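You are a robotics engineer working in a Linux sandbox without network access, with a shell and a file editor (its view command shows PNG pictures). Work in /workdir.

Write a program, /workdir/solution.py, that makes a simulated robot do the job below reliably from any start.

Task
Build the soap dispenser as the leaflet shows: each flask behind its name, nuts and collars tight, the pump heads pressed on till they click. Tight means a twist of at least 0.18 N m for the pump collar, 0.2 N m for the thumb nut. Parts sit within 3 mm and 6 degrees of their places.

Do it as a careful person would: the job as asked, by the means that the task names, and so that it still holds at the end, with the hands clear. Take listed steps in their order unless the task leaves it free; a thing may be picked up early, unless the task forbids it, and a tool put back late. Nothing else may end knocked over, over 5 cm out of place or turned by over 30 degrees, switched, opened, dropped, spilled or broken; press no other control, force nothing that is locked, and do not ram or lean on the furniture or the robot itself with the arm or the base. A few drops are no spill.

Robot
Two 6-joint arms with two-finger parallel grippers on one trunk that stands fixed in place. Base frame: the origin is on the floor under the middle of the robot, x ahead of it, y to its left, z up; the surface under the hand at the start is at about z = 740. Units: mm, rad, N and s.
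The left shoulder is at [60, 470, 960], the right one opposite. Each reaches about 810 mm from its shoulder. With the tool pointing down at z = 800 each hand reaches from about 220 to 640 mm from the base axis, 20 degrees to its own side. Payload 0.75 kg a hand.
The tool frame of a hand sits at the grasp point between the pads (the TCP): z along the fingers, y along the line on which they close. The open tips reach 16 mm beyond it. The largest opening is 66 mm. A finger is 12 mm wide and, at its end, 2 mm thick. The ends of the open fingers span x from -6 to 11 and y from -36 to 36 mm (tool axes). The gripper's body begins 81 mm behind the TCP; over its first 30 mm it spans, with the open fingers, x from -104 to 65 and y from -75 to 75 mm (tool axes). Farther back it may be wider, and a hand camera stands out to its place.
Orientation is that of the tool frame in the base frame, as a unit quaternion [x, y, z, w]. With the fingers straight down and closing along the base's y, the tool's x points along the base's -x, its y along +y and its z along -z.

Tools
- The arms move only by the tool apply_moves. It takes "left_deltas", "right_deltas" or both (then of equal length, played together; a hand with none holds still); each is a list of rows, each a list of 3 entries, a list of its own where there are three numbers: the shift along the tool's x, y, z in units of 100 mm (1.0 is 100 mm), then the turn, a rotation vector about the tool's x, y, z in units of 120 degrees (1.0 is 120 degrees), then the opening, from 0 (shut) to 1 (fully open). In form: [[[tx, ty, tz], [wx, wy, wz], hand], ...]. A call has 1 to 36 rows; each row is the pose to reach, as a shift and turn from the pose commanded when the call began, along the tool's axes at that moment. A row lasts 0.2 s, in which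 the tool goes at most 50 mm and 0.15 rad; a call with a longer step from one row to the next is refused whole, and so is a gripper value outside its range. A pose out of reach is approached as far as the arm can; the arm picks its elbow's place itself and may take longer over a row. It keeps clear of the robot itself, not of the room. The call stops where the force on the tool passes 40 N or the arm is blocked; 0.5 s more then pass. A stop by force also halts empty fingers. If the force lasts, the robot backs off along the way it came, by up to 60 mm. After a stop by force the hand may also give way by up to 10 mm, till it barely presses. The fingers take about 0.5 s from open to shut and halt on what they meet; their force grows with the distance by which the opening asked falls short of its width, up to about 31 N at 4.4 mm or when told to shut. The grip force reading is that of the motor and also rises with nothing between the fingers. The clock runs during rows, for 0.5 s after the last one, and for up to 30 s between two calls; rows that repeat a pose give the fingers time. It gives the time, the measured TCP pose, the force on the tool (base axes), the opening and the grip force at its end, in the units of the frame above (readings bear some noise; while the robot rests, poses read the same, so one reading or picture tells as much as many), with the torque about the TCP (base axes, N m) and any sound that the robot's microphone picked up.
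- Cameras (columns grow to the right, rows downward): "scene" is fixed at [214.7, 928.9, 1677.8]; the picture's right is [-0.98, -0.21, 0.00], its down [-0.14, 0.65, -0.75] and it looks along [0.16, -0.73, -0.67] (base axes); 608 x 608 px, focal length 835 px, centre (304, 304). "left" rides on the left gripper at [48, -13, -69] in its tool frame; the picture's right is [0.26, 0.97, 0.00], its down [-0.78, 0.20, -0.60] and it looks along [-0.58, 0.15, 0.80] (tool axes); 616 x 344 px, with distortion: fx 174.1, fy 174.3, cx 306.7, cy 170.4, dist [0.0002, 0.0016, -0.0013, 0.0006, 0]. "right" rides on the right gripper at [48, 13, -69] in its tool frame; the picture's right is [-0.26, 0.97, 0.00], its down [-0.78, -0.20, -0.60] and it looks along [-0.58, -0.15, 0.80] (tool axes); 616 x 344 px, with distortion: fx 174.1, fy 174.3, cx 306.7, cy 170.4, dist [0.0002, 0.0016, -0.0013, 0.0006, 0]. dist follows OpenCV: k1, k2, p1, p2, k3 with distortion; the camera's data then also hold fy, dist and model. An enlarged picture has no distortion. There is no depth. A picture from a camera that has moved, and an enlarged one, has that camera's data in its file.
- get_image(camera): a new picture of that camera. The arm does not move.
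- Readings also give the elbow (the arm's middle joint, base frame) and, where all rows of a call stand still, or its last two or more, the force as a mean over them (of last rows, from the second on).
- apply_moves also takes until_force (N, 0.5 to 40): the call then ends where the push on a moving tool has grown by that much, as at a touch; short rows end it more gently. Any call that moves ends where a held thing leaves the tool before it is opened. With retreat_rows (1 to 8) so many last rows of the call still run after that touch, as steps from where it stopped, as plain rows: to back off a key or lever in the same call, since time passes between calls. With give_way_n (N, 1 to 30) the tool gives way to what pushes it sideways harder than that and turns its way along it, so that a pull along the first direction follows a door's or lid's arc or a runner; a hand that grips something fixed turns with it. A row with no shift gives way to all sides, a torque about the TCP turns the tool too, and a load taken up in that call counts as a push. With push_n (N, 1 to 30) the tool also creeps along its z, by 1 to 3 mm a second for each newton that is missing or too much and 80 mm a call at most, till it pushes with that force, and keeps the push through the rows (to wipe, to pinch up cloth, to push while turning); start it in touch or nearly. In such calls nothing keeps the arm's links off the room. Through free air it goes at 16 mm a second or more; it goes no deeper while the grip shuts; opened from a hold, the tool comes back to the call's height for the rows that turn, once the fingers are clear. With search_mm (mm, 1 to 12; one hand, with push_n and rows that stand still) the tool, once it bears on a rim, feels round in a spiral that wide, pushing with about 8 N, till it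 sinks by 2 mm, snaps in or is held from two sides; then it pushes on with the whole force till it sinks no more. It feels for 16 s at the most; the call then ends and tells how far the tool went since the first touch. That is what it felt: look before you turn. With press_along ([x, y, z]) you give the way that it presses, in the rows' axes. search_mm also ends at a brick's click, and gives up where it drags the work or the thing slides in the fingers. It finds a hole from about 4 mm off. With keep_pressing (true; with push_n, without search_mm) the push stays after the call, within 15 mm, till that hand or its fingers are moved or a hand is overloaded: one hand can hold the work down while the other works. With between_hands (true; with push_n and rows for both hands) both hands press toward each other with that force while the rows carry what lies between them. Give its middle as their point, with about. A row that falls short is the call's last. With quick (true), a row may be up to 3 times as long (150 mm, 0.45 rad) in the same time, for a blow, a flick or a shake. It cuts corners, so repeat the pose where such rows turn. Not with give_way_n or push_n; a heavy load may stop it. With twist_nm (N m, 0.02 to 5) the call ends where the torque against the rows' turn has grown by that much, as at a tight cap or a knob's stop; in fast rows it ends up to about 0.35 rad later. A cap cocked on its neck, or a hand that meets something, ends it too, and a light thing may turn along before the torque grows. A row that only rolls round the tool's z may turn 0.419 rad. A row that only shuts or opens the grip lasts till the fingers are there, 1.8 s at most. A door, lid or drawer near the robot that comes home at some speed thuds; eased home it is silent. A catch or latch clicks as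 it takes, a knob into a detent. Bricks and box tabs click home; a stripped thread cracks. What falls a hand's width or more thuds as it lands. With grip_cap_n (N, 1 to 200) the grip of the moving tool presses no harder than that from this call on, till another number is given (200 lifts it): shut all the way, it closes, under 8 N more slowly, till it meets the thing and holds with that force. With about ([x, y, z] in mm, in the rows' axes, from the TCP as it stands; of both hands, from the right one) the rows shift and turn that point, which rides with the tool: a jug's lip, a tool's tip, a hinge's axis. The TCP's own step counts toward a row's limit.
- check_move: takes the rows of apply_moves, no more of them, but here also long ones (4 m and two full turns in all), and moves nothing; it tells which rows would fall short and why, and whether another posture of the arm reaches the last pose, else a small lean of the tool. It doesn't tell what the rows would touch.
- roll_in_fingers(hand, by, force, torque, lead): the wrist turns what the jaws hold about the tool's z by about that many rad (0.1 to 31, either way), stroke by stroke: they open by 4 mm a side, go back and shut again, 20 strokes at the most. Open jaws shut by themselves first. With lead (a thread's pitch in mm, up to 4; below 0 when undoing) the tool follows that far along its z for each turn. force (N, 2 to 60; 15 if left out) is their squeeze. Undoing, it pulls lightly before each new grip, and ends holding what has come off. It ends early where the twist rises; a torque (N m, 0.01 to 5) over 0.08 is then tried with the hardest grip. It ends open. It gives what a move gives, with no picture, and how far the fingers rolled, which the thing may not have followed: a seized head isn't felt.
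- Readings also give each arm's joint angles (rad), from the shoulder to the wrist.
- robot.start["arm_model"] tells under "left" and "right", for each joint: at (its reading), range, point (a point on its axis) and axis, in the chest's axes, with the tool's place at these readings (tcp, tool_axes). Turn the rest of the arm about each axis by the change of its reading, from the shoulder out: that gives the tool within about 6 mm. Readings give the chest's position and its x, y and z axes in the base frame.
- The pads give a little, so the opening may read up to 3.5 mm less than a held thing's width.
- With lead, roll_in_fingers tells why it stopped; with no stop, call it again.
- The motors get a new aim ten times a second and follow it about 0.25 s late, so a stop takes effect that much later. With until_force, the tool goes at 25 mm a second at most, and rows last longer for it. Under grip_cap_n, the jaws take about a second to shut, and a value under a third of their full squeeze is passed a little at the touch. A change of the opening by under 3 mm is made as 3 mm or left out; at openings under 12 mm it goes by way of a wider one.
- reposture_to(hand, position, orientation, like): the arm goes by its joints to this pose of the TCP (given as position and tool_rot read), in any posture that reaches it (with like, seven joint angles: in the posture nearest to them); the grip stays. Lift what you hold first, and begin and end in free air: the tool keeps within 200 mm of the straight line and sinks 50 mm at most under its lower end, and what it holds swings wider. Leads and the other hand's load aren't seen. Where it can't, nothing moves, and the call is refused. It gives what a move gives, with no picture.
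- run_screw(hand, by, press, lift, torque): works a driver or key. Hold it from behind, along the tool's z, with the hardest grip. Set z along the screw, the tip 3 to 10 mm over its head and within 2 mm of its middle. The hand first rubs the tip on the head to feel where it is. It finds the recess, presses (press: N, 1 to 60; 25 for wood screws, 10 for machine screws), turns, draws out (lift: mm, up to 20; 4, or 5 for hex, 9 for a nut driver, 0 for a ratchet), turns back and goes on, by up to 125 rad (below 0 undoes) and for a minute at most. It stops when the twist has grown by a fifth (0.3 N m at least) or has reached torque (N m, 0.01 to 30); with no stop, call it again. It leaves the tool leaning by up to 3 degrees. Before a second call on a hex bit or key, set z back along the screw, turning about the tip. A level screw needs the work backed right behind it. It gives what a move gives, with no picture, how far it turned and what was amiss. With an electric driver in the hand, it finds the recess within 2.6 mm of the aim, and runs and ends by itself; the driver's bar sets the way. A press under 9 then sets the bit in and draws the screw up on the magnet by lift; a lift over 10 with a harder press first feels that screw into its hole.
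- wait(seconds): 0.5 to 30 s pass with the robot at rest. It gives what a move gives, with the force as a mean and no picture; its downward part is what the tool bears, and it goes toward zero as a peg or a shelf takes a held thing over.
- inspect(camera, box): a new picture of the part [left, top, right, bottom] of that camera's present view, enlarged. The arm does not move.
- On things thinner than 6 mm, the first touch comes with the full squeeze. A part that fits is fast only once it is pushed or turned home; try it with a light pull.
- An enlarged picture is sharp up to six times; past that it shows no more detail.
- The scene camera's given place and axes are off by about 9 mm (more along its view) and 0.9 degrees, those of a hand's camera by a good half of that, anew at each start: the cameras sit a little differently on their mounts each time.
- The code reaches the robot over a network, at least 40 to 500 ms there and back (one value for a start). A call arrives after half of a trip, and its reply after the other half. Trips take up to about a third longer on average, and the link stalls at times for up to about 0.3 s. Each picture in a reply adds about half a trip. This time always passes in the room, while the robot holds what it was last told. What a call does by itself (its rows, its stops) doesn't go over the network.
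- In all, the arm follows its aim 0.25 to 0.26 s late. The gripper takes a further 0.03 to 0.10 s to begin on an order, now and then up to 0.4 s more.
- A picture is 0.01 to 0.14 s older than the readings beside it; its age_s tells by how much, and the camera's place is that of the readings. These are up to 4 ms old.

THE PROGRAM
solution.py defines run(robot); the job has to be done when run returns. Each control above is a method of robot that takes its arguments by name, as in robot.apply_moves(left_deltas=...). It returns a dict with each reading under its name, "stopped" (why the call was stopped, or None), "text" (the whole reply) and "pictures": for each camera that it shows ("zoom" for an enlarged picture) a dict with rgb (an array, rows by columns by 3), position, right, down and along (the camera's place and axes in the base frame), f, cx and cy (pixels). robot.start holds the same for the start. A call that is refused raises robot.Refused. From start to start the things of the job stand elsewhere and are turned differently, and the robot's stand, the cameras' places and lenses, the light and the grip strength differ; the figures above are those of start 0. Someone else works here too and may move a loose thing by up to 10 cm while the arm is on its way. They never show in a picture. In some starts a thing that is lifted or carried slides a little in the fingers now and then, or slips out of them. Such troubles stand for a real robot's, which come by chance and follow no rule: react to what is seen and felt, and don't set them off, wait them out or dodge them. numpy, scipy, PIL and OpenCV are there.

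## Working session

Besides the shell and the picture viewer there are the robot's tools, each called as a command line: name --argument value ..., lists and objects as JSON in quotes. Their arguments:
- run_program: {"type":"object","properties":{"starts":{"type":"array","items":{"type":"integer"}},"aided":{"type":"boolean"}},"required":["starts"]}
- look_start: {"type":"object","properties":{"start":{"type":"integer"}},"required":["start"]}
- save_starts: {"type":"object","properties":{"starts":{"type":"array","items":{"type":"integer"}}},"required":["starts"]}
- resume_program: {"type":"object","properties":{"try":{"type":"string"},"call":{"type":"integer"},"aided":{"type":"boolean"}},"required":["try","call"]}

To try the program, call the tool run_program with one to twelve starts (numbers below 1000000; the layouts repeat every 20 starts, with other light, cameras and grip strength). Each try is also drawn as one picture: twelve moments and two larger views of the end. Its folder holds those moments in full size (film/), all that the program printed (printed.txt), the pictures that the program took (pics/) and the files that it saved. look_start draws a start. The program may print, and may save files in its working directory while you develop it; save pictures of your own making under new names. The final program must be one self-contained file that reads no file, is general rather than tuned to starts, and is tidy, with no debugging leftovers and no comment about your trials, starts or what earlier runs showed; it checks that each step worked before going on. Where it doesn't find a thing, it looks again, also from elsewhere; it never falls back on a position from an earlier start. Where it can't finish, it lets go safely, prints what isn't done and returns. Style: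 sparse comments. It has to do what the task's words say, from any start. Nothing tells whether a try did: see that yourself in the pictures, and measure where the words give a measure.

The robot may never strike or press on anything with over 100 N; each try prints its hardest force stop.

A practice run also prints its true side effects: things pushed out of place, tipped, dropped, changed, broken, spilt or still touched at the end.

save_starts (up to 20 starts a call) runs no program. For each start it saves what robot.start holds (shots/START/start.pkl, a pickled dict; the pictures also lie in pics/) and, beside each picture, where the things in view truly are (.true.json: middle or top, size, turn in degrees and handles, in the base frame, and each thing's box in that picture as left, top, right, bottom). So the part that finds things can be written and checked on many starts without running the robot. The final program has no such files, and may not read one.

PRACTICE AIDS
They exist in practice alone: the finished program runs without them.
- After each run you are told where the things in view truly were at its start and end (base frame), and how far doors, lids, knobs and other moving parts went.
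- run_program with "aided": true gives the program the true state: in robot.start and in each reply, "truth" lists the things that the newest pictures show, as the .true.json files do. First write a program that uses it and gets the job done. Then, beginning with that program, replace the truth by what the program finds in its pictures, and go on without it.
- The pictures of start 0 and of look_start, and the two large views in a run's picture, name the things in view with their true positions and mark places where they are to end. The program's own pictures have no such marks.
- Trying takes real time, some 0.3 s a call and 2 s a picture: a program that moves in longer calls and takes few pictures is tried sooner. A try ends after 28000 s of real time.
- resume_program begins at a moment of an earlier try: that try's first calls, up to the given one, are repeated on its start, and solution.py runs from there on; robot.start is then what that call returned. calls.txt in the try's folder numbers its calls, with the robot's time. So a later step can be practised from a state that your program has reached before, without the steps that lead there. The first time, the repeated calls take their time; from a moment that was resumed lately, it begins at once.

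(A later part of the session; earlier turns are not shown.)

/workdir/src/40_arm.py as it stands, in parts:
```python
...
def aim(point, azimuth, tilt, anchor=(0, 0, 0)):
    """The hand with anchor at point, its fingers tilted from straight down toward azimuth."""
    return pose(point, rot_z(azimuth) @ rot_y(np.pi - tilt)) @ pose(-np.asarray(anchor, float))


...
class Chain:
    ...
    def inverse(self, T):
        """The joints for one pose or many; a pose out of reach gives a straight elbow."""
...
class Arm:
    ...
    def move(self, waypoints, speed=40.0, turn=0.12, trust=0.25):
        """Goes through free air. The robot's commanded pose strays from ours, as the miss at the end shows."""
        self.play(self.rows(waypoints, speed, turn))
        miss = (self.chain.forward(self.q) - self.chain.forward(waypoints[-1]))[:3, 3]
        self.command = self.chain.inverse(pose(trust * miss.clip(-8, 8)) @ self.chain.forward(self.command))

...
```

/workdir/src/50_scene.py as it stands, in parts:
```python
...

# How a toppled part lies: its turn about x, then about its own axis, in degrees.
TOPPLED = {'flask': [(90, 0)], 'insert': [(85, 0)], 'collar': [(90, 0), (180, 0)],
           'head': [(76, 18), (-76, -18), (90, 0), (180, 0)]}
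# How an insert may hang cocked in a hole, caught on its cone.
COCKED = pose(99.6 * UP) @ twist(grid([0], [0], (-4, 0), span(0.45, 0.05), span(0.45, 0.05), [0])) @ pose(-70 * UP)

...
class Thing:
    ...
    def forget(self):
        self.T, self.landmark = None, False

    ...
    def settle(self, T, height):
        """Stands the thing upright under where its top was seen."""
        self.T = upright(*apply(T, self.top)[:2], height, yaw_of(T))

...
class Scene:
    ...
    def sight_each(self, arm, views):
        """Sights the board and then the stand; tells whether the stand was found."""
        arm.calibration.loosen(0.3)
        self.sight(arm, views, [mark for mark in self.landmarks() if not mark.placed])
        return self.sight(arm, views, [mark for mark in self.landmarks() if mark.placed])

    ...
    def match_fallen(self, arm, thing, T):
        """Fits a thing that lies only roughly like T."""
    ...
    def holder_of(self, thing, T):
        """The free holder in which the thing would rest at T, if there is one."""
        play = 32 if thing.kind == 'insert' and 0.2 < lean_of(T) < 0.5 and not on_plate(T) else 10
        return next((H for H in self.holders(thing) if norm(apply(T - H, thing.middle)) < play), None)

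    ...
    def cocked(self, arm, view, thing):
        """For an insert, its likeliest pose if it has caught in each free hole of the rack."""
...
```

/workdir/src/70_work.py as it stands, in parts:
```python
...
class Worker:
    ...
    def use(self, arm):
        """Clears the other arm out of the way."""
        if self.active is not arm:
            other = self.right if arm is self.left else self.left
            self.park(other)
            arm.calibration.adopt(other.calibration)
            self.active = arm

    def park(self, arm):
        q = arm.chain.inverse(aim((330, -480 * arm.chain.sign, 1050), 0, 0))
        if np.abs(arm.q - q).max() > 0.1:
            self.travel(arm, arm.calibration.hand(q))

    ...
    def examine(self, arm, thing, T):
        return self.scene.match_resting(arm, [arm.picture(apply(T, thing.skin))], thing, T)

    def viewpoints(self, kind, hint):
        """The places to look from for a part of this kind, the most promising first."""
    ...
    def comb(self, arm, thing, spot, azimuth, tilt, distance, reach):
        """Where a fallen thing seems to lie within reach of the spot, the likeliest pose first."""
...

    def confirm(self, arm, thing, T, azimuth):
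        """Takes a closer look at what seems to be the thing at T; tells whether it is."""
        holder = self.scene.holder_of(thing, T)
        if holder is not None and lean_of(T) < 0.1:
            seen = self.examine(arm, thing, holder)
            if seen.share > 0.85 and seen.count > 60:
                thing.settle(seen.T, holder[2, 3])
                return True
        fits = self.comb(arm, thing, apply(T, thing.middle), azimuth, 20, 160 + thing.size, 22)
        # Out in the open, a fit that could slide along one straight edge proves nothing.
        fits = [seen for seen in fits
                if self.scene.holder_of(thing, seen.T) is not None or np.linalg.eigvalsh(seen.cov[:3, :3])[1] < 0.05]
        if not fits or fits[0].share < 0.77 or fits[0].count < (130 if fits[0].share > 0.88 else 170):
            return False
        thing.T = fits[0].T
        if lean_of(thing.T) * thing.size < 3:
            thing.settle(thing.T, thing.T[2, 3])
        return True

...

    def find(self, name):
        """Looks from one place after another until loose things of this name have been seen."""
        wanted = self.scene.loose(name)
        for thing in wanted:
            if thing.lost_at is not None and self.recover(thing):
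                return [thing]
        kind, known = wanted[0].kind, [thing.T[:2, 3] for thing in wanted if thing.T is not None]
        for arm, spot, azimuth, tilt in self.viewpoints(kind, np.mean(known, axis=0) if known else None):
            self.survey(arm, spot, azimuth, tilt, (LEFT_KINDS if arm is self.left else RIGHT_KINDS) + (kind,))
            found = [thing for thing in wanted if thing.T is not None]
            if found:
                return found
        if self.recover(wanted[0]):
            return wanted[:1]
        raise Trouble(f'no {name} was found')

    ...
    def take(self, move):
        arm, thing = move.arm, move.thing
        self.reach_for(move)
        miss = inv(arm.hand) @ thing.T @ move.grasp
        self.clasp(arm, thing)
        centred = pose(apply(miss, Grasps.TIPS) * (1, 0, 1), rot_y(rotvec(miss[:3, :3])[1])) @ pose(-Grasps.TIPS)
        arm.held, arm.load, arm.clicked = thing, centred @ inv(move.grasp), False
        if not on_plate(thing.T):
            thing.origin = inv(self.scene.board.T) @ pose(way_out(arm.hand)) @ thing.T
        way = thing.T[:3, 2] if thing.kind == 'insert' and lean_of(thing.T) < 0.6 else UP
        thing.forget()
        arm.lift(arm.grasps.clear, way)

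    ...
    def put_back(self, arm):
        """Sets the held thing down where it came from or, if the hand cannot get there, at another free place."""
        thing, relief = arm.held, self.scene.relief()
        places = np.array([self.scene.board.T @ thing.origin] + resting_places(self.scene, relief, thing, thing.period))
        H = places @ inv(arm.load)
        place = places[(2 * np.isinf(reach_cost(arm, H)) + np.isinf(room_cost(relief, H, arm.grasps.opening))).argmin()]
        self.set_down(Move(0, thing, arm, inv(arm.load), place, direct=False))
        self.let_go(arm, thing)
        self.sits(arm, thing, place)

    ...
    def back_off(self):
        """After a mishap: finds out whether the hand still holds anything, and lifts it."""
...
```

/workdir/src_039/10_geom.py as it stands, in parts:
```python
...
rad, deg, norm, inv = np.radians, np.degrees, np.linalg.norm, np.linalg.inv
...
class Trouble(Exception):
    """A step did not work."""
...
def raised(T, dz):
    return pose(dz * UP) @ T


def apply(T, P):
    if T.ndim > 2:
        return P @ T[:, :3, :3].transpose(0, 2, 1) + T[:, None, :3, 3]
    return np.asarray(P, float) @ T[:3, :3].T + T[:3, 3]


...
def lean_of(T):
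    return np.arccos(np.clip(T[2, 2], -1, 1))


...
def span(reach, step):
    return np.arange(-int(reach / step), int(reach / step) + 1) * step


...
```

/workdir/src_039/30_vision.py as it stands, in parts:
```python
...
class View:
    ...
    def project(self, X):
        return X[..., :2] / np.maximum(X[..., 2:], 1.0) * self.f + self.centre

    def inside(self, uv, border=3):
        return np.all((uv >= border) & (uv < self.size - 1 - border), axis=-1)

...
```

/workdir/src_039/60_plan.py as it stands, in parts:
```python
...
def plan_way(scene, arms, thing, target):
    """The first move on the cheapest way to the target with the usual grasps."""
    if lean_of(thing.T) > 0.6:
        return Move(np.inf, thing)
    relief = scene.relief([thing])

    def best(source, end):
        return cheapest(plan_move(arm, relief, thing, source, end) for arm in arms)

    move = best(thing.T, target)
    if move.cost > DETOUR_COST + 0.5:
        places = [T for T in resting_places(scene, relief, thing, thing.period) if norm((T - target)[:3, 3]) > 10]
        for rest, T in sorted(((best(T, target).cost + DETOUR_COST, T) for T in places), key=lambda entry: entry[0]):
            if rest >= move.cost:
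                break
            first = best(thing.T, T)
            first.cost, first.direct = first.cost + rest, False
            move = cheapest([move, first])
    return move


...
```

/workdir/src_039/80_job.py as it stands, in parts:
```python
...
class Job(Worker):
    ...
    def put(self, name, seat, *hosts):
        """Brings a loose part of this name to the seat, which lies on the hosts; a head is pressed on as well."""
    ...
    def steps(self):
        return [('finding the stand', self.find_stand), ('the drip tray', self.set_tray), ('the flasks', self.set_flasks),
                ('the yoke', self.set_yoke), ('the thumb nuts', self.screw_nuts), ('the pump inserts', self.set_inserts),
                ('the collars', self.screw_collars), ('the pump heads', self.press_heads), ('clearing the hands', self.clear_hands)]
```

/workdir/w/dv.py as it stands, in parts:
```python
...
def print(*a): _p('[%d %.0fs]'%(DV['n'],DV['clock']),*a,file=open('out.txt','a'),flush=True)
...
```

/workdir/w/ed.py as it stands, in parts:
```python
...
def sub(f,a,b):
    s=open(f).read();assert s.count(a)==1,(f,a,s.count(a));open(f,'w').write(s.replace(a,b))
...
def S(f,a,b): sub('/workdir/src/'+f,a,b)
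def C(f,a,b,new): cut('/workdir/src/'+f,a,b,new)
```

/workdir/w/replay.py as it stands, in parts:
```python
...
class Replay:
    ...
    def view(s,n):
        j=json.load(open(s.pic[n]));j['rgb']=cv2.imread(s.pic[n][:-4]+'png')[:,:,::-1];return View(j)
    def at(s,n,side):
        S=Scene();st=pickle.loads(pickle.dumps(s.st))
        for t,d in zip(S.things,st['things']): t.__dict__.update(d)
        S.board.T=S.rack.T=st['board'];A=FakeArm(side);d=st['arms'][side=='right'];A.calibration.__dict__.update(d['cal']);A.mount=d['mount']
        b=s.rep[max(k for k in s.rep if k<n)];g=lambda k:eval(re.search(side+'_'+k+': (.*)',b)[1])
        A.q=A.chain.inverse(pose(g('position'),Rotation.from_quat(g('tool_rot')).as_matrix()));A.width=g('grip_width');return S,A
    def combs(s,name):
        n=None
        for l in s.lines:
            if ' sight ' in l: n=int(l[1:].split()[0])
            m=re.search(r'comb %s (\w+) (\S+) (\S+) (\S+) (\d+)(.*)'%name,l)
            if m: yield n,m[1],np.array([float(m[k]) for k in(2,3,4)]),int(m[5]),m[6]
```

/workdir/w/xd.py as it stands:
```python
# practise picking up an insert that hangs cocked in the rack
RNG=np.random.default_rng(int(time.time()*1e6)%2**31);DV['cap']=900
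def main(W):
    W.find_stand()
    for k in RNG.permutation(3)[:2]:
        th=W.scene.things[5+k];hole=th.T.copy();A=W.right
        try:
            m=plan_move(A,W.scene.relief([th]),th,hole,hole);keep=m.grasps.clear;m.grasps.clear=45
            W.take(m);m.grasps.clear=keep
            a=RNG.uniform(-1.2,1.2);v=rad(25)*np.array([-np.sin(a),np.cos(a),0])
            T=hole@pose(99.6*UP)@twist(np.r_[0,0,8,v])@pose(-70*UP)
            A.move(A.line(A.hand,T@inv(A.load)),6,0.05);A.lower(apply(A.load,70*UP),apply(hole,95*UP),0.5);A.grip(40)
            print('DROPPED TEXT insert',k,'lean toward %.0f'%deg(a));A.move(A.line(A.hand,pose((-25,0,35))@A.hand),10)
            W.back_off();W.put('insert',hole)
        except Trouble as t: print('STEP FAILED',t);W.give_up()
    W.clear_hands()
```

```bash
cd /workdir; for s in 65 72 74; do echo == $s; grep -E "TEXT|reach_for .*cost|STEP|Trying|comb .* L|sits|feel insert F|take ->| put " runs/042_start$s/out.txt | cut -c1-135 | head -34; done
```

```text
== 65
[28 36s] reach_for insert right cost 0.1 direct True tilt 30 az 20 at 34.9 -245.3 755.6
[42 55s] take -> None width 12.6
[46 61s] DROPPED TEXT insert 1 lean toward -52
[50 67s] put insert 34.9 -245.3 755.6 ========
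[60 68s] comb insert right -20.0 -245.0 790.0 200 0.90/151 30.4 -247.3 864.7 L33
[136 231s] comb insert left -60.0 280.0 770.0 200 0.71/260 -145.7 316.5 749.9 L95
[161 263s] reach_for insert right cost 0.0 direct True tilt 30 az 30 at 35.0 -189.9 755.6
[174 286s] take -> None width 12.6
[185 296s]   feel insert False |0.6 3.6 109.9 f4|-0.2 3.9 108.2 f4|-1.5 4.2 105.1 f3|-1.4 5.2 99.2 f7|3.7 4.8 98.8 f13 rot 2.2 -1.6 0.6
[197 307s]   feel insert False |-1.2 5.5 108.2 f3|-1.9 5.5 107.1 f3|-1.9 5.8 106.2 f2|-1.9 7.0 99.3 f6|2.9 6.3 99.4 f10 rot 2.2 -1.3 1.
[208 316s]   feel insert False |-5.2 4.5 120.1 f2|-4.1 1.7 119.6 f1|-3.2 2.5 119.8 f0|2.9 4.3 118.9 f8 rot 0.0 0.1 0.5
[215 322s]   feel insert False |2.6 2.5 119.3 f10 rot -1.5 0.9 0.4
[222 327s]   feel insert False |1.8 -0.1 119.3 f10 rot -1.0 1.9 0.1
[229 332s]   feel insert False |3.1 2.0 119.5 f12 rot -0.7 0.8 0.3
[229 332s] put_back TEXT
[266 369s] sits -> False insert lost
[282 372s] reach_for insert right cost 0.1 direct True tilt 30 az 20 at 36.3 -244.5 755.6
[295 394s] take -> None width 12.7
[327 423s] sits -> True insert 0.8 -0.4 0.0 0.0 0.0 0.0
[327 423s] reach_for insert right cost 0.1 direct True tilt 30 az 10 at 34.4 -300.8 755.6
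[340 436s] take -> None width 12.6
[348 446s] DROPPED TEXT insert 2 lean toward -11
[352 452s] put insert 34.4 -300.8 755.6 ========
[365 454s] comb insert right -20.0 -245.0 790.0 200 0.92/155 35.7 -301.3 860.3 L26
[375 474s] comb insert right 35.7 -301.3 860.3 22 0.94/147 37.9 -300.2 857.8 L25
[375 474s] reach_for insert right cost 0.5 direct True tilt 20 az -7 at 6.6 -290.1 786.4
[388 495s] take -> None width 12.7
[424 531s] sits -> True insert 1.2 -1.0 0.0 0.0 0.0 -0.0
== 72
[28 38s] reach_for insert right cost 0.4 direct True tilt 20 az 30 at 34.9 -245.3 755.6
[42 60s] take -> None width 12.4
[49 69s] DROPPED TEXT insert 1 lean toward 67
[53 75s] put insert 34.9 -245.3 755.6 ========
[64 77s] comb insert right -20.0 -245.0 790.0 200 0.91/127 45.7 -238.9 862.7 L22
[73 100s] comb insert right 45.7 -238.9 862.7 22 0.89/118 41.0 -237.5 863.5 L21
[84 108s] comb insert right -60.0 -280.0 770.0 200 0.83/110 47.4 -233.4 861.1 L21
[95 133s] comb insert right 47.4 -233.4 861.1 22 0.80/123 42.1 -239.8 861.5 L24
[126 196s] comb insert left -150.0 30.0 760.0 200 0.66/134 -90.7 -3.6 761.7 L88
[180 295s] reach_for insert right cost 0.3 direct True tilt 30 az 50 at 35.2 -190.1 755.6
[191 319s] Trying again: the fingers did not get down beside the insert
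[193 322s] reach_for insert right cost 0.3 direct True tilt 30 az 50 at 35.0 -189.1 755.2
[206 336s] take -> None width 12.4
[217 351s]   feel insert False |1.7 -2.7 104.6 f2|1.6 -2.8 104.5 f3|0.9 -2.9 104.5 f-1|0.4 -1.6 98.3 f6|0.0 2.3 97.7 f14 rot 0.6 2.1 -0
[227 361s]   feel insert False |0.5 -1.5 101.4 f1|0.8 -1.9 97.5 f7|1.8 -1.9 97.4 f14 rot 1.7 0.6 -0.5
[237 371s]   feel insert False |0.5 -2.3 99.9 f2|0.7 -2.1 97.4 f9|2.0 -1.2 97.1 f15 rot 1.1 1.6 -0.4
[247 382s]   feel insert False |1.0 -2.0 100.9 f0|0.3 -2.3 97.0 f6|2.0 -1.0 96.8 f14 rot 1.0 1.2 -0.2
[258 393s]   feel insert False |0.8 -3.0 117.1 f2|0.8 -3.0 117.1 f1|-0.7 -3.0 117.3 f-3|1.6 0.6 116.9 f12 rot 0.4 0.9 -0.5
[265 399s]   feel insert False |0.5 -0.6 117.0 f13 rot 0.8 1.3 -0.3
[265 399s] put_back TEXT
[299 442s] sits -> True insert 0.4 -0.5 0.0 0.0 0.0 0.0
[299 442s] reach_for insert right cost 0.3 direct True tilt 30 az 50 at 35.7 -189.2 754.8
[312 458s] take -> None width 12.4
[319 469s]   feel insert False |1.4 -1.7 118.2 f12 rot 0.9 1.1 -0.2
[325 472s]   feel insert False  rot -0.1 0.8 0.4
[331 478s]   feel insert False  rot 0.7 1.0 0.1
[337 483s]   feel insert False  rot 0.2 1.6 0.0
[343 488s]   feel insert False  rot 0.9 1.6 0.5
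[349 493s]   feel insert False  rot -0.8 1.2 0.3
[349 493s] put_back TEXT
[382 536s] sits -> True insert 0.5 -1.2 0.0 0.0 0.0 0.0
[382 536s] reach_for insert right cost 0.3 direct True tilt 30 az 50 at 35.9 -189.8 755.1
[394 551s] take -> None width 12.4
[403 563s]   feel insert False |0.6 3.7 118.6 f6|0.2 3.0 118.6 f5|0.3 1.1 118.1 f13 rot 0.5 2.3 1.0
== 74
[28 29s] reach_for insert right cost 0.1 direct True tilt 30 az 20 at 34.9 -190.3 755.6
[42 45s] take -> None width 12.5
[49 53s] DROPPED TEXT insert 0 lean toward 12
[53 58s] put insert 34.9 -190.3 755.6 ========
[65 60s] comb insert right -20.0 -245.0 790.0 200 0.98/165 35.1 -190.6 835.5 L1
[66 60s] reach_for insert right cost 0.1 direct True tilt 30 az 20 at 35.9 -190.4 755.6
[79 90s] take -> None width 12.5
[112 114s] sits -> True insert 0.4 0.2 0.0 0.0 0.0 -0.0
[112 114s] reach_for insert right cost 0.0 direct True tilt 30 az 20 at 34.7 -245.4 755.6
[125 125s] take -> None width 12.5
[131 131s] DROPPED TEXT insert 1 lean toward -51
[135 136s] put insert 34.7 -245.4 755.6 ========
[147 138s] comb insert right -20.0 -245.0 790.0 200 0.94/158 33.9 -247.6 862.7 L41
[176 184s] comb insert right -130.0 -240.0 760.0 200 0.94/159 33.3 -247.1 861.9 L41
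[257 317s] reach_for insert right cost 0.0 direct True tilt 30 az 20 at 35.6 -301.0 755.6
[270 336s] take -> None width 12.5
[280 343s]   feel insert False |1.0 2.6 108.7 f4|2.1 3.0 99.1 f9|2.5 3.0 99.0 f9|2.2 3.1 98.9 f13 rot 2.0 -3.4 0.0
[291 351s]   feel insert False |0.1 2.2 113.0 f3|-2.1 6.7 102.9 f4|-3.0 7.2 101.3 f3|1.5 7.4 99.4 f10 rot 1.6 -0.8 0.3
[302 359s]   feel insert False |-1.9 4.0 119.8 f6|-1.9 4.0 119.8 f5|-1.7 3.8 119.8 f4|1.9 4.1 119.7 f10 rot 1.0 0.3 0.7
[309 363s]   feel insert False |2.9 0.5 119.5 f10 rot -0.3 1.4 -0.1
[316 367s]   feel insert False |2.3 1.9 119.6 f10 rot 0.1 1.4 -0.1
[323 371s]   feel insert False |2.5 2.0 119.4 f10 rot 0.0 1.7 -0.3
[323 371s] put_back TEXT
[361 401s] sits -> False insert lost
[377 404s] reach_for insert right cost 0.0 direct True tilt 30 az 20 at 35.7 -244.6 755.6
[389 419s] take -> None width 12.5
[422 443s] sits -> True insert 0.5 0.2 0.0 0.0 0.0 -0.0
```

```bash
cd /workdir && python3 - <<'E'
exec(open('/workdir/w/ed.py').read())
S('50_scene.py',"span(0.45, 0.05), span(0.45, 0.05)","span(0.6, 0.05), span(0.6, 0.05)")
S('50_scene.py',"0.2 < lean_of(T) < 0.5 and","0.2 < lean_of(T) < TOPPLING and")
S('50_scene.py',"# How a toppled part lies: its turn about x, then about its own axis, in degrees.\n","# The lean from which a part counts as toppled, and how it then lies: turned about x and its own axis, in degrees.\nTOPPLING = 0.8\n")
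S('60_plan.py',"lean_of(thing.T) > 0.6","lean_of(thing.T) > TOPPLING")
S('70_work.py',"lean_of(thing.T) < 0.6","lean_of(thing.T) < TOPPLING")
S('70_work.py',"        H = places @ inv(arm.load)\n","        H = raised(places @ inv(arm.load), 6)\n")
C('70_work.py','    def confirm(self','    def find(self','''    def confirm(self, arm, thing, rough, azimuth):
        """Takes a closer look at what seems to be the thing; gives its pose if it is."""
        holder = self.scene.holder_of(thing, rough.T)
        if holder is not None:
            seen = rough if lean_of(rough.T) > 0.2 else self.examine(arm, thing, holder)
            if seen.share > 0.85 and seen.count > 100:
                return seen.T
        fits = self.comb(arm, thing, apply(rough.T, thing.middle), azimuth, 20, 160 + thing.size, 22)
        # Out in the open, a fit that could slide along one straight edge proves nothing.
        fits = [seen for seen in fits
                if self.scene.holder_of(thing, seen.T) is not None or np.linalg.eigvalsh(seen.cov[:3, :3])[1] < 0.05]
        return fits[0].T if fits and fits[0].share > 0.77 and fits[0].count > (130 if fits[0].share > 0.88 else 170) else None

    def recover(self, thing):
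        """Searches for a thing that may lie anyhow; tells whether it was found."""
        hint, thing.lost_at = thing.lost_at, None
        for arm, spot, azimuth, tilt in self.viewpoints(thing.kind, hint):
            for rough in self.comb(arm, thing, spot, azimuth, tilt, 310, 200)[:2]:
                thing.T = self.confirm(arm, thing, rough, 55 - azimuth)
                if thing.T is not None:
                    if lean_of(thing.T) * thing.size < 3:
                        thing.settle(thing.T, thing.T[2, 3])
                    return True
        return False

''')
sub('/workdir/w/xd.py',"W.back_off();W.put('insert',hole)","W.back_off()\n            if not W.recover(th): raise Trouble('not found')\n            W.find=lambda n:[th];W.put('insert',hole)")
sub('/workdir/w/xd.py',"rad(25)","rad(23)")
E
python3 w/build.py w/dv.py w/xd.py
```

```text
(no output)
```

run_program --starts '[67,72,74]'

```text
start 67: the program ran to its end; ended at 337 s after 229 calls; force stops 0; side effects: none; picture: runs/043_start67/film.png
truly, at the start (base frame, mm): shampoo flask middle [484.0, 226.0, 809.0], turned 19.0 degrees; pump insert middle [607.0, -146.0, 821.0], turned -88.0 degrees; body wash flask middle [591.0, 294.0, 809.0], turned -87.0 degrees; pump insert middle [609.0, -201.0, 821.0], turned -88.0 degrees; lotion flask middle [500.0, 331.0, 809.0], turned -81.0 degrees; pump insert middle [610.0, -256.0, 821.0], turned -88.0 degrees; locking yoke middle [362.0, 38.0, 766.0], turned -88.0 degrees; drip tray middle [340.0, 270.0, 761.0], turned -112.0 degrees; pump collar middle [522.0, -138.0, 760.0], turned -88.0 degrees; pump head middle [427.0, -144.0, 763.0], turned -161.0 degrees; pump collar middle [524.0, -201.0, 760.0], turned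 -88.0 degrees; pump head middle [443.0, -203.0, 763.0], turned -88.0 degrees; pump collar middle [512.0, -273.0, 760.0], turned 142.0 degrees; pump head middle [445.0, -266.0, 763.0], turned -88.0 degrees; thumb nut middle [353.0, -172.0, 758.0], turned -81.0 degrees; thumb nut middle [370.0, -232.0, 758.0], turned -88.0 degrees
truly, at the end (base frame, mm): shampoo flask middle [484.0, 226.0, 809.0], turned 19.0 degrees; pump insert middle [612.0, -150.0, 857.0], turned -84.0 degrees; body wash flask middle [591.0, 294.0, 809.0], turned -87.0 degrees; pump insert middle [609.0, -201.0, 821.0], turned -88.0 degrees; lotion flask middle [500.0, 331.0, 809.0], turned -81.0 degrees; pump insert middle [611.0, -256.0, 821.0], turned -36.0 degrees; locking yoke middle [362.0, 38.0, 766.0], turned -88.0 degrees; drip tray middle [340.0, 270.0, 761.0], turned -112.0 degrees; pump collar middle [522.0, -138.0, 760.0], turned -88.0 degrees; pump head middle [427.0, -144.0, 763.0], turned -161.0 degrees; pump collar middle [524.0, -201.0, 760.0], turned -88.0 degrees; pump head middle [443.0, -203.0, 763.0], turned -88.0 degrees; pump collar middle [512.0, -273.0, 760.0], turned 142.0 degrees; pump head middle [445.0, -266.0, 763.0], turned -88.0 degrees; thumb nut middle [353.0, -172.0, 758.0], turned -81.0 degrees; thumb nut middle [370.0, -232.0, 758.0], turned -88.0 degrees

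start 72: the program ran to its end; ended at 286 s after 204 calls; force stops 0; side effects: none; picture: runs/043_start72/film.png
truly, at the start (base frame, mm): shampoo flask middle [450.0, 159.0, 809.0], turned -99.0 degrees; pump insert middle [517.0, -236.0, 821.0], turned -94.0 degrees; body wash flask middle [544.0, 203.0, 809.0], turned -93.0 degrees; pump insert middle [513.0, -291.0, 821.0], turned -94.0 degrees; lotion flask middle [474.0, 262.0, 809.0], turned 102.0 degrees; pump insert middle [509.0, -346.0, 821.0], turned -94.0 degrees; locking yoke middle [291.0, -30.0, 766.0], turned -94.0 degrees; drip tray middle [348.0, 207.0, 761.0], turned -94.0 degrees; pump collar middle [433.0, -220.0, 760.0], turned -94.0 degrees; pump head middle [352.0, -215.0, 763.0], turned -94.0 degrees; pump collar middle [428.0, -283.0, 760.0], turned -94.0 degrees; pump head middle [348.0, -277.0, 763.0], turned -94.0 degrees; pump collar middle [424.0, -346.0, 760.0], turned -94.0 degrees; pump head middle [343.0, -340.0, 763.0], turned -94.0 degrees; thumb nut middle [277.0, -229.0, 758.0], turned -94.0 degrees; thumb nut middle [272.0, -299.0, 758.0], turned -94.0 degrees
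truly, at the end (base frame, mm): shampoo flask middle [450.0, 159.0, 809.0], turned -99.0 degrees; pump insert middle [517.0, -237.0, 821.0], turned -75.0 degrees; body wash flask middle [544.0, 203.0, 809.0], turned -93.0 degrees; pump insert middle [513.0, -291.0, 821.0], turned -155.0 degrees; lotion flask middle [474.0, 262.0, 809.0], turned 102.0 degrees; pump insert middle [509.0, -346.0, 821.0], turned -94.0 degrees; locking yoke middle [291.0, -30.0, 766.0], turned -94.0 degrees; drip tray middle [348.0, 207.0, 761.0], turned -94.0 degrees; pump collar middle [433.0, -220.0, 760.0], turned -94.0 degrees; pump head middle [352.0, -215.0, 763.0], turned -94.0 degrees; pump collar middle [428.0, -283.0, 760.0], turned -94.0 degrees; pump head middle [348.0, -277.0, 763.0], turned -94.0 degrees; pump collar middle [424.0, -346.0, 760.0], turned -94.0 degrees; pump head middle [343.0, -340.0, 763.0], turned -94.0 degrees; thumb nut middle [277.0, -229.0, 758.0], turned -94.0 degrees; thumb nut middle [272.0, -299.0, 758.0], turned -94.0 degrees

start 74: the program ran to its end; ended at 206 s after 197 calls; force stops 0; side effects: none; picture: runs/043_start74/film.png
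truly, at the start (base frame, mm): shampoo flask middle [435.0, 222.0, 809.0], turned -88.0 degrees; pump insert middle [574.0, -154.0, 821.0], turned -83.0 degrees; body wash flask middle [505.0, 271.0, 809.0], turned -39.0 degrees; pump insert middle [580.0, -209.0, 821.0], turned -83.0 degrees; lotion flask middle [425.0, 312.0, 809.0], turned -76.0 degrees; pump insert middle [586.0, -264.0, 821.0], turned -83.0 degrees; locking yoke middle [314.0, 7.0, 766.0], turned -83.0 degrees; drip tray middle [326.0, 250.0, 761.0], turned -83.0 degrees; pump collar middle [488.0, -154.0, 760.0], turned -83.0 degrees; pump head middle [408.0, -163.0, 763.0], turned -83.0 degrees; pump collar middle [495.0, -217.0, 760.0], turned -83.0 degrees; pump head middle [433.0, -208.0, 763.0], turned 78.0 degrees; pump collar middle [502.0, -279.0, 760.0], turned -83.0 degrees; pump head middle [422.0, -289.0, 763.0], turned -83.0 degrees; thumb nut middle [336.0, -192.0, 758.0], turned -83.0 degrees; thumb nut middle [344.0, -261.0, 758.0], turned -83.0 degrees
truly, at the end (base frame, mm): shampoo flask middle [435.0, 222.0, 809.0], turned -88.0 degrees; pump insert middle [573.0, -154.0, 821.0], turned -32.0 degrees; body wash flask middle [505.0, 272.0, 809.0], turned -39.0 degrees; pump insert middle [580.0, -209.0, 821.0], turned -83.0 degrees; lotion flask middle [425.0, 312.0, 809.0], turned -76.0 degrees; pump insert middle [586.0, -264.0, 821.0], turned 17.0 degrees; locking yoke middle [314.0, 7.0, 766.0], turned -83.0 degrees; drip tray middle [326.0, 250.0, 761.0], turned -83.0 degrees; pump collar middle [488.0, -154.0, 760.0], turned -83.0 degrees; pump head middle [408.0, -163.0, 763.0], turned -83.0 degrees; pump collar middle [495.0, -217.0, 760.0], turned -83.0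 degrees; pump head middle [433.0, -208.0, 763.0], turned 78.0 degrees; pump collar middle [502.0, -279.0, 760.0], turned -83.0 degrees; pump head middle [422.0, -288.0, 763.0], turned -83.0 degrees; thumb nut middle [336.0, -192.0, 758.0], turned -83.0 degrees; thumb nut middle [344.0, -261.0, 758.0], turned -83.0 degrees
```

```bash
cd /workdir; for s in 67 72 74; do echo == $s; grep -E "TEXT|reach_for .*cost|STEP|Trying|comb .* L|sits|feel insert F|take ->" runs/043_start$s/out.txt | cut -c1-125 | head -34; done
```

```text
== 67
[28 32s] reach_for insert right cost 0.0 direct True tilt 30 az 20 at 34.9 -300.4 755.6
[42 50s] take -> None width 12.5
[49 59s] DROPPED TEXT insert 2 lean toward -48
[64 67s] comb insert right -20.0 -245.0 790.0 200 0.95/155 35.8 -302.1 860.1 L31
[64 67s] reach_for insert right cost 0.2 direct True tilt 14 az -26 at 19.4 -265.1 792.7
[77 98s] take -> None width 12.5
[110 125s] sits -> True insert 0.5 -0.8 0.0 0.0 0.0 -0.0
[110 125s] reach_for insert right cost 0.1 direct True tilt 37 az 20 at 34.7 -190.4 755.6
[123 138s] take -> None width 12.5
[132 148s] DROPPED TEXT insert 0 lean toward -69
[147 155s] comb insert right -20.0 -245.0 790.0 200 0.69/97 44.7 -196.3 861.4 L30
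[226 313s] STEP FAILED not found
== 72
[28 38s] reach_for insert right cost 0.3 direct True tilt 30 az 60 at 34.9 -190.3 755.6
[42 59s] take -> None width 12.4
[48 67s] DROPPED TEXT insert 0 lean toward 60
[74 98s] comb insert right -60.0 -280.0 770.0 200 0.87/125 43.9 -180.7 863.4 L18
[74 98s] reach_for insert right cost 0.2 direct True tilt 12 az 45 at 32.4 -202.8 788.8
[87 136s] take -> None width 12.4
[121 170s] sits -> True insert 0.6 0.3 0.0 0.0 0.0 -0.0
[121 170s] reach_for insert right cost 0.4 direct True tilt 30 az -80 at 35.1 -244.5 755.6
[134 190s] take -> None width 12.4
[142 200s] DROPPED TEXT insert 1 lean toward -66
[157 210s] comb insert right -20.0 -245.0 790.0 200 0.91/152 37.9 -246.6 858.8 L23
[157 210s] reach_for insert right cost 0.2 direct True tilt 14 az -23 at 26.1 -217.7 786.6
[170 247s] take -> None width 12.4
[203 281s] sits -> True insert 0.4 0.1 0.0 0.0 0.0 0.0
== 74
[28 29s] reach_for insert right cost 0.0 direct True tilt 30 az 20 at 34.9 -300.4 755.6
[42 45s] take -> None width 12.5
[47 51s] DROPPED TEXT insert 2 lean toward -35
[63 57s] comb insert right -20.0 -245.0 790.0 200 0.91/146 32.3 -300.1 860.7 L26
[63 57s] reach_for insert right cost 0.0 direct True tilt 13 az -33 at 25.8 -266.8 789.7
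[76 87s] take -> None width 12.5
[109 113s] sits -> True insert 0.6 -0.4 0.0 0.0 0.0 -0.0
[109 113s] reach_for insert right cost 0.1 direct True tilt 30 az 20 at 35.0 -190.0 755.6
[123 124s] take -> None width 12.5
[131 132s] DROPPED TEXT insert 0 lean toward -49
[147 139s] comb insert right -20.0 -245.0 790.0 200 0.97/159 35.5 -187.1 834.3 L0
[148 139s] reach_for insert right cost 0.1 direct True tilt 30 az 30 at 35.2 -187.5 755.9
[161 169s] take -> None width 12.5
[196 202s] sits -> True insert -0.7 0.1 0.0 0.0 0.0 0.0
```

```bash
cd /workdir && python3 - <<'E'
exec(open('/workdir/w/ed.py').read())
S('50_scene.py',"(-4, 0), span(0.6","(-4, 1, 6), span(0.6")
S('50_scene.py',"play = 32 if","play = 40 if")
E
python3 w/build.py; python3 - <<'E'
import sys
exec(open('/workdir/w/replay.py').read())
for d,k,n0 in(('043_start67',0,132),('042_start72',1,49),('042_start65',1,46),('040_start63',0,731)):
  R=Replay('/workdir/runs/'+d)
  for c in [c for c in R.combs('insert') if c[0]>n0 and c[1]=='right' and c[3]==200][:4]:
    S,A=R.at(c[0],'right');V=[R.view(c[0]-1),R.view(c[0])];th=S.things[5+k];th.forget();S.sight_each(A,V);n=c[0]+1
    while n in R.pic: V.append(R.view(n));n+=1
    A.picture=lambda P,m:max(V,key=lambda v:v.f*v.inside(v.project(apply(inv(A.camera),P))).mean()**6)
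    for T in S.cocked(A,V[0],th):
        f=S.match_fallen(A,th,T);print(d,c[0],'%.2f/%d %s L%.0f b%d'%(f.share,f.count,np.round(apply(f.T,th.middle)),deg(lean_of(f.T)),S.holder_of(th,f.T) is not None))
E
```

```text
043_start67 139 0.94/132 [  42. -199.  869.] L22 b1
043_start67 160 0.46/108 [  31. -196.  854.] L27 b1
043_start67 170 0.47/108 [  32. -194.  855.] L25 b1
042_start72 56 0.95/148 [  42. -239.  865.] L22 b1
042_start72 76 0.89/125 [  43. -236.  865.] L21 b1
042_start72 98 0.96/157 [  40. -240.  866.] L22 b1
042_start72 107 0.00/0 [  33. -244.  864.] L54 b0
042_start65 53 0.82/147 [  26. -247.  868.] L34 b1
042_start65 72 0.41/85 [  41. -246.  868.] L65 b0
042_start65 83 0.93/157 [  29. -248.  863.] L33 b1
040_start63 737 0.43/92 [  19. -198.  867.] L11 b0
040_start63 753 0.42/56 [  41. -187.  860.] L60 b0
040_start63 774 0.38/71 [  36. -166.  859.] L31 b1
```

```bash
cd /workdir && python3 - <<'E'
exec(open('/workdir/w/ed.py').read())
S('70_work.py','''        if not np.isfinite(move.cost):
            raise Trouble(f'no hand can turn the {thing.name}')
''','')
S('70_work.py','''        arm, thing = move.arm, move.thing
        self.use(arm)
''','''        arm, thing = move.arm, move.thing
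        if not np.isfinite(move.cost):
            raise Trouble(f'no hand can get at the {thing.name}')
        self.use(arm)
''')
S('70_work.py','''    def park(self, arm):
        q = arm.chain.inverse(aim((330, -480 * arm.chain.sign, 1050), 0, 0))
''','''    def park(self, arm, height=1050):
        q = arm.chain.inverse(aim((330, -480 * arm.chain.sign, height), 0, 0))
''')
S('80_job.py',"            self.park(arm)\n","            self.park(arm, 900)\n")
S('80_job.py',"        for arm in self.arms:\n            self.park(","        for arm in sorted(self.arms, key=lambda arm: arm is not self.active):\n            self.park(")
E
python3 w/build.py; for l in $(seq 0 19); do echo -n "$l: "; python3 w/mock.py $l 2>&1 | tail -3 | tr '\n' ' '; echo; done
```

```text
0: The soap dispenser is built. sim 1109 s, cpu 29 s 
1: The soap dispenser is built. sim 1205 s, cpu 29 s 
2: The soap dispenser is built. sim 1123 s, cpu 23 s 
3: The soap dispenser is built. sim 1211 s, cpu 29 s 
4: The soap dispenser is built. sim 1106 s, cpu 27 s 
5: The soap dispenser is built. sim 1188 s, cpu 26 s 
6: The soap dispenser is built. sim 1070 s, cpu 21 s 
7: The soap dispenser is built. sim 1159 s, cpu 26 s 
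8: The soap dispenser is built. sim 1143 s, cpu 27 s 
9: The soap dispenser is built. sim 1166 s, cpu 29 s 
10: The soap dispenser is built. sim 1118 s, cpu 30 s 
11: The soap dispenser is built. sim 1092 s, cpu 20 s 
12: The soap dispenser is built. sim 1094 s, cpu 14 s 
13: The soap dispenser is built. sim 1091 s, cpu 23 s 
14: The soap dispenser is built. sim 1111 s, cpu 28 s 
15: The soap dispenser is built. sim 1107 s, cpu 23 s 
16: The soap dispenser is built. sim 1098 s, cpu 16 s 
17: The soap dispenser is built. sim 1080 s, cpu 21 s 
18: The soap dispenser is built. sim 1127 s, cpu 25 s 
19: The soap dispenser is built. sim 1259 s, cpu 30 s 
```

```bash
cd /workdir && sed -n 1,105p solution.py; awk 'length>130' solution.py | wc -l; grep -nE "open\(|pickle|truth|imwrite|start [0-9]" solution.py
```

```text
"""Builds the soap dispenser. Lengths are in mm, angles in rad.

Poses are in the stand's frame unless said otherwise: its origin lies on the floor under the middle
pocket, x points from the tray to the flasks, y to the left and z up.
"""
import cv2
import numpy as np
from scipy.spatial import ConvexHull
from scipy.spatial.transform import Rotation

rad, deg, norm, inv = np.radians, np.degrees, np.linalg.norm, np.linalg.inv
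UP = np.array([0.0, 0.0, 1.0])


class Trouble(Exception):
    """A step did not work."""


# Poses

def rot(v):
    return Rotation.from_rotvec(v).as_matrix()


def rotvec(R):
    return Rotation.from_matrix(R).as_rotvec()


def rot_y(a):
    c, s = np.cos(a), np.sin(a)
    return np.array([[c, 0, s], [0, 1, 0], [-s, 0, c]])


def rot_z(a):
    c, s = np.cos(a), np.sin(a)
    return np.array([[c, -s, 0], [s, c, 0], [0, 0, 1]])


def pose(p=(0, 0, 0), R=np.eye(3)):
    T = np.eye(4)
    T[:3, :3], T[:3, 3] = R, p
    return T


def upright(x, y, z, yaw=0.0):
    x, y, z, yaw = np.broadcast_arrays(x, y, z, yaw)
    return twist(np.stack([x, y, z, 0 * yaw, 0 * yaw, yaw], -1))


def raised(T, dz):
    return pose(dz * UP) @ T


def apply(T, P):
    if T.ndim > 2:
        return P @ T[:, :3, :3].transpose(0, 2, 1) + T[:, None, :3, 3]
    return np.asarray(P, float) @ T[:3, :3].T + T[:3, 3]


def twist(x):
    x = np.array(x, float)
    T = np.tile(np.eye(4), x.shape[:-1] + (1, 1))
    T[..., :3, :3], T[..., :3, 3] = rot(x[..., 3:]), x[..., :3]
    return T


def untwist(T):
    return np.r_[T[:3, 3], rotvec(T[:3, :3])]


def about(point, motion):
    return pose(point) @ motion @ pose(-np.asarray(point, float))


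def blend(A, B, s):
    turn = rot(s * rotvec(B[:3, :3] @ A[:3, :3].T))
    return pose(A[:3, 3] + s * (B[:3, 3] - A[:3, 3]), turn @ A[:3, :3])


def yaw_of(T):
    return np.arctan2(T[1, 0] - T[0, 1], T[0, 0] + T[1, 1])


def azimuth_of(H):
    return np.arctan2(-H[0, 1], H[1, 1])


def lean_of(T):
    return np.arccos(np.clip(T[2, 2], -1, 1))


def wrap(a, period=2 * np.pi):
    return (a + period / 2) % period - period / 2


def grid(*axes):
    return np.array(np.meshgrid(*axes, indexing='ij'), float).reshape(len(axes), -1).T


def span(reach, step):
    return np.arange(-int(reach / step), int(reach / step) + 1) * step


# Shapes

1
```

```bash
cd /workdir && python3 - <<'E'
exec(open('/workdir/w/ed.py').read())
S('70_work.py',"self.active, self.stand_seen = None, False","self.active, self.stand_seen = self.left, False")
S('90_run.py',"except job.mishaps as mishap:","except Exception as mishap:")
C('80_job.py',"    def steps(self):",None,'''    def steps(self):
        return [('finding the stand', self.find_stand), ('the drip tray', self.set_tray),
                ('the flasks', self.set_flasks), ('the yoke', self.set_yoke), ('the thumb nuts', self.screw_nuts),
                ('the pump inserts', self.set_inserts), ('the collars', self.screw_collars),
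                ('the pump heads', self.press_heads), ('clearing the hands', self.clear_hands)]
''')
E
python3 w/build.py; awk 'length>130' solution.py | wc -l; python3 w/mock.py 4 | tail -2; rm -rf src_044; cp -r src src_044; md5sum solution.py; wc -l solution.py; tail -25 solution.py
```

```text
0
The soap dispenser is built.
sim 1106 s, cpu 28 s
c331be37f113cc9dc6c96ee008100b0a  solution.py
1992 solution.py
            if self.active.held:
                self.put_back(self.active)
            self.clear_hands()
        except self.mishaps as mishap:
            print('The hands are not clear:', mishap)

    def steps(self):
        return [('finding the stand', self.find_stand), ('the drip tray', self.set_tray),
                ('the flasks', self.set_flasks), ('the yoke', self.set_yoke), ('the thumb nuts', self.screw_nuts),
                ('the pump inserts', self.set_inserts), ('the collars', self.screw_collars),
                ('the pump heads', self.press_heads), ('clearing the hands', self.clear_hands)]


def run(robot):
    job = Job(robot)
    steps = job.steps()
    for k, (_, step) in enumerate(steps):
        try:
            step()
        except Exception as mishap:
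            print('Giving up:', mishap)
            print('Not done:', ', '.join(name for name, _ in steps[k:]))
            job.give_up()
            return
    print('The soap dispenser is built.')
```

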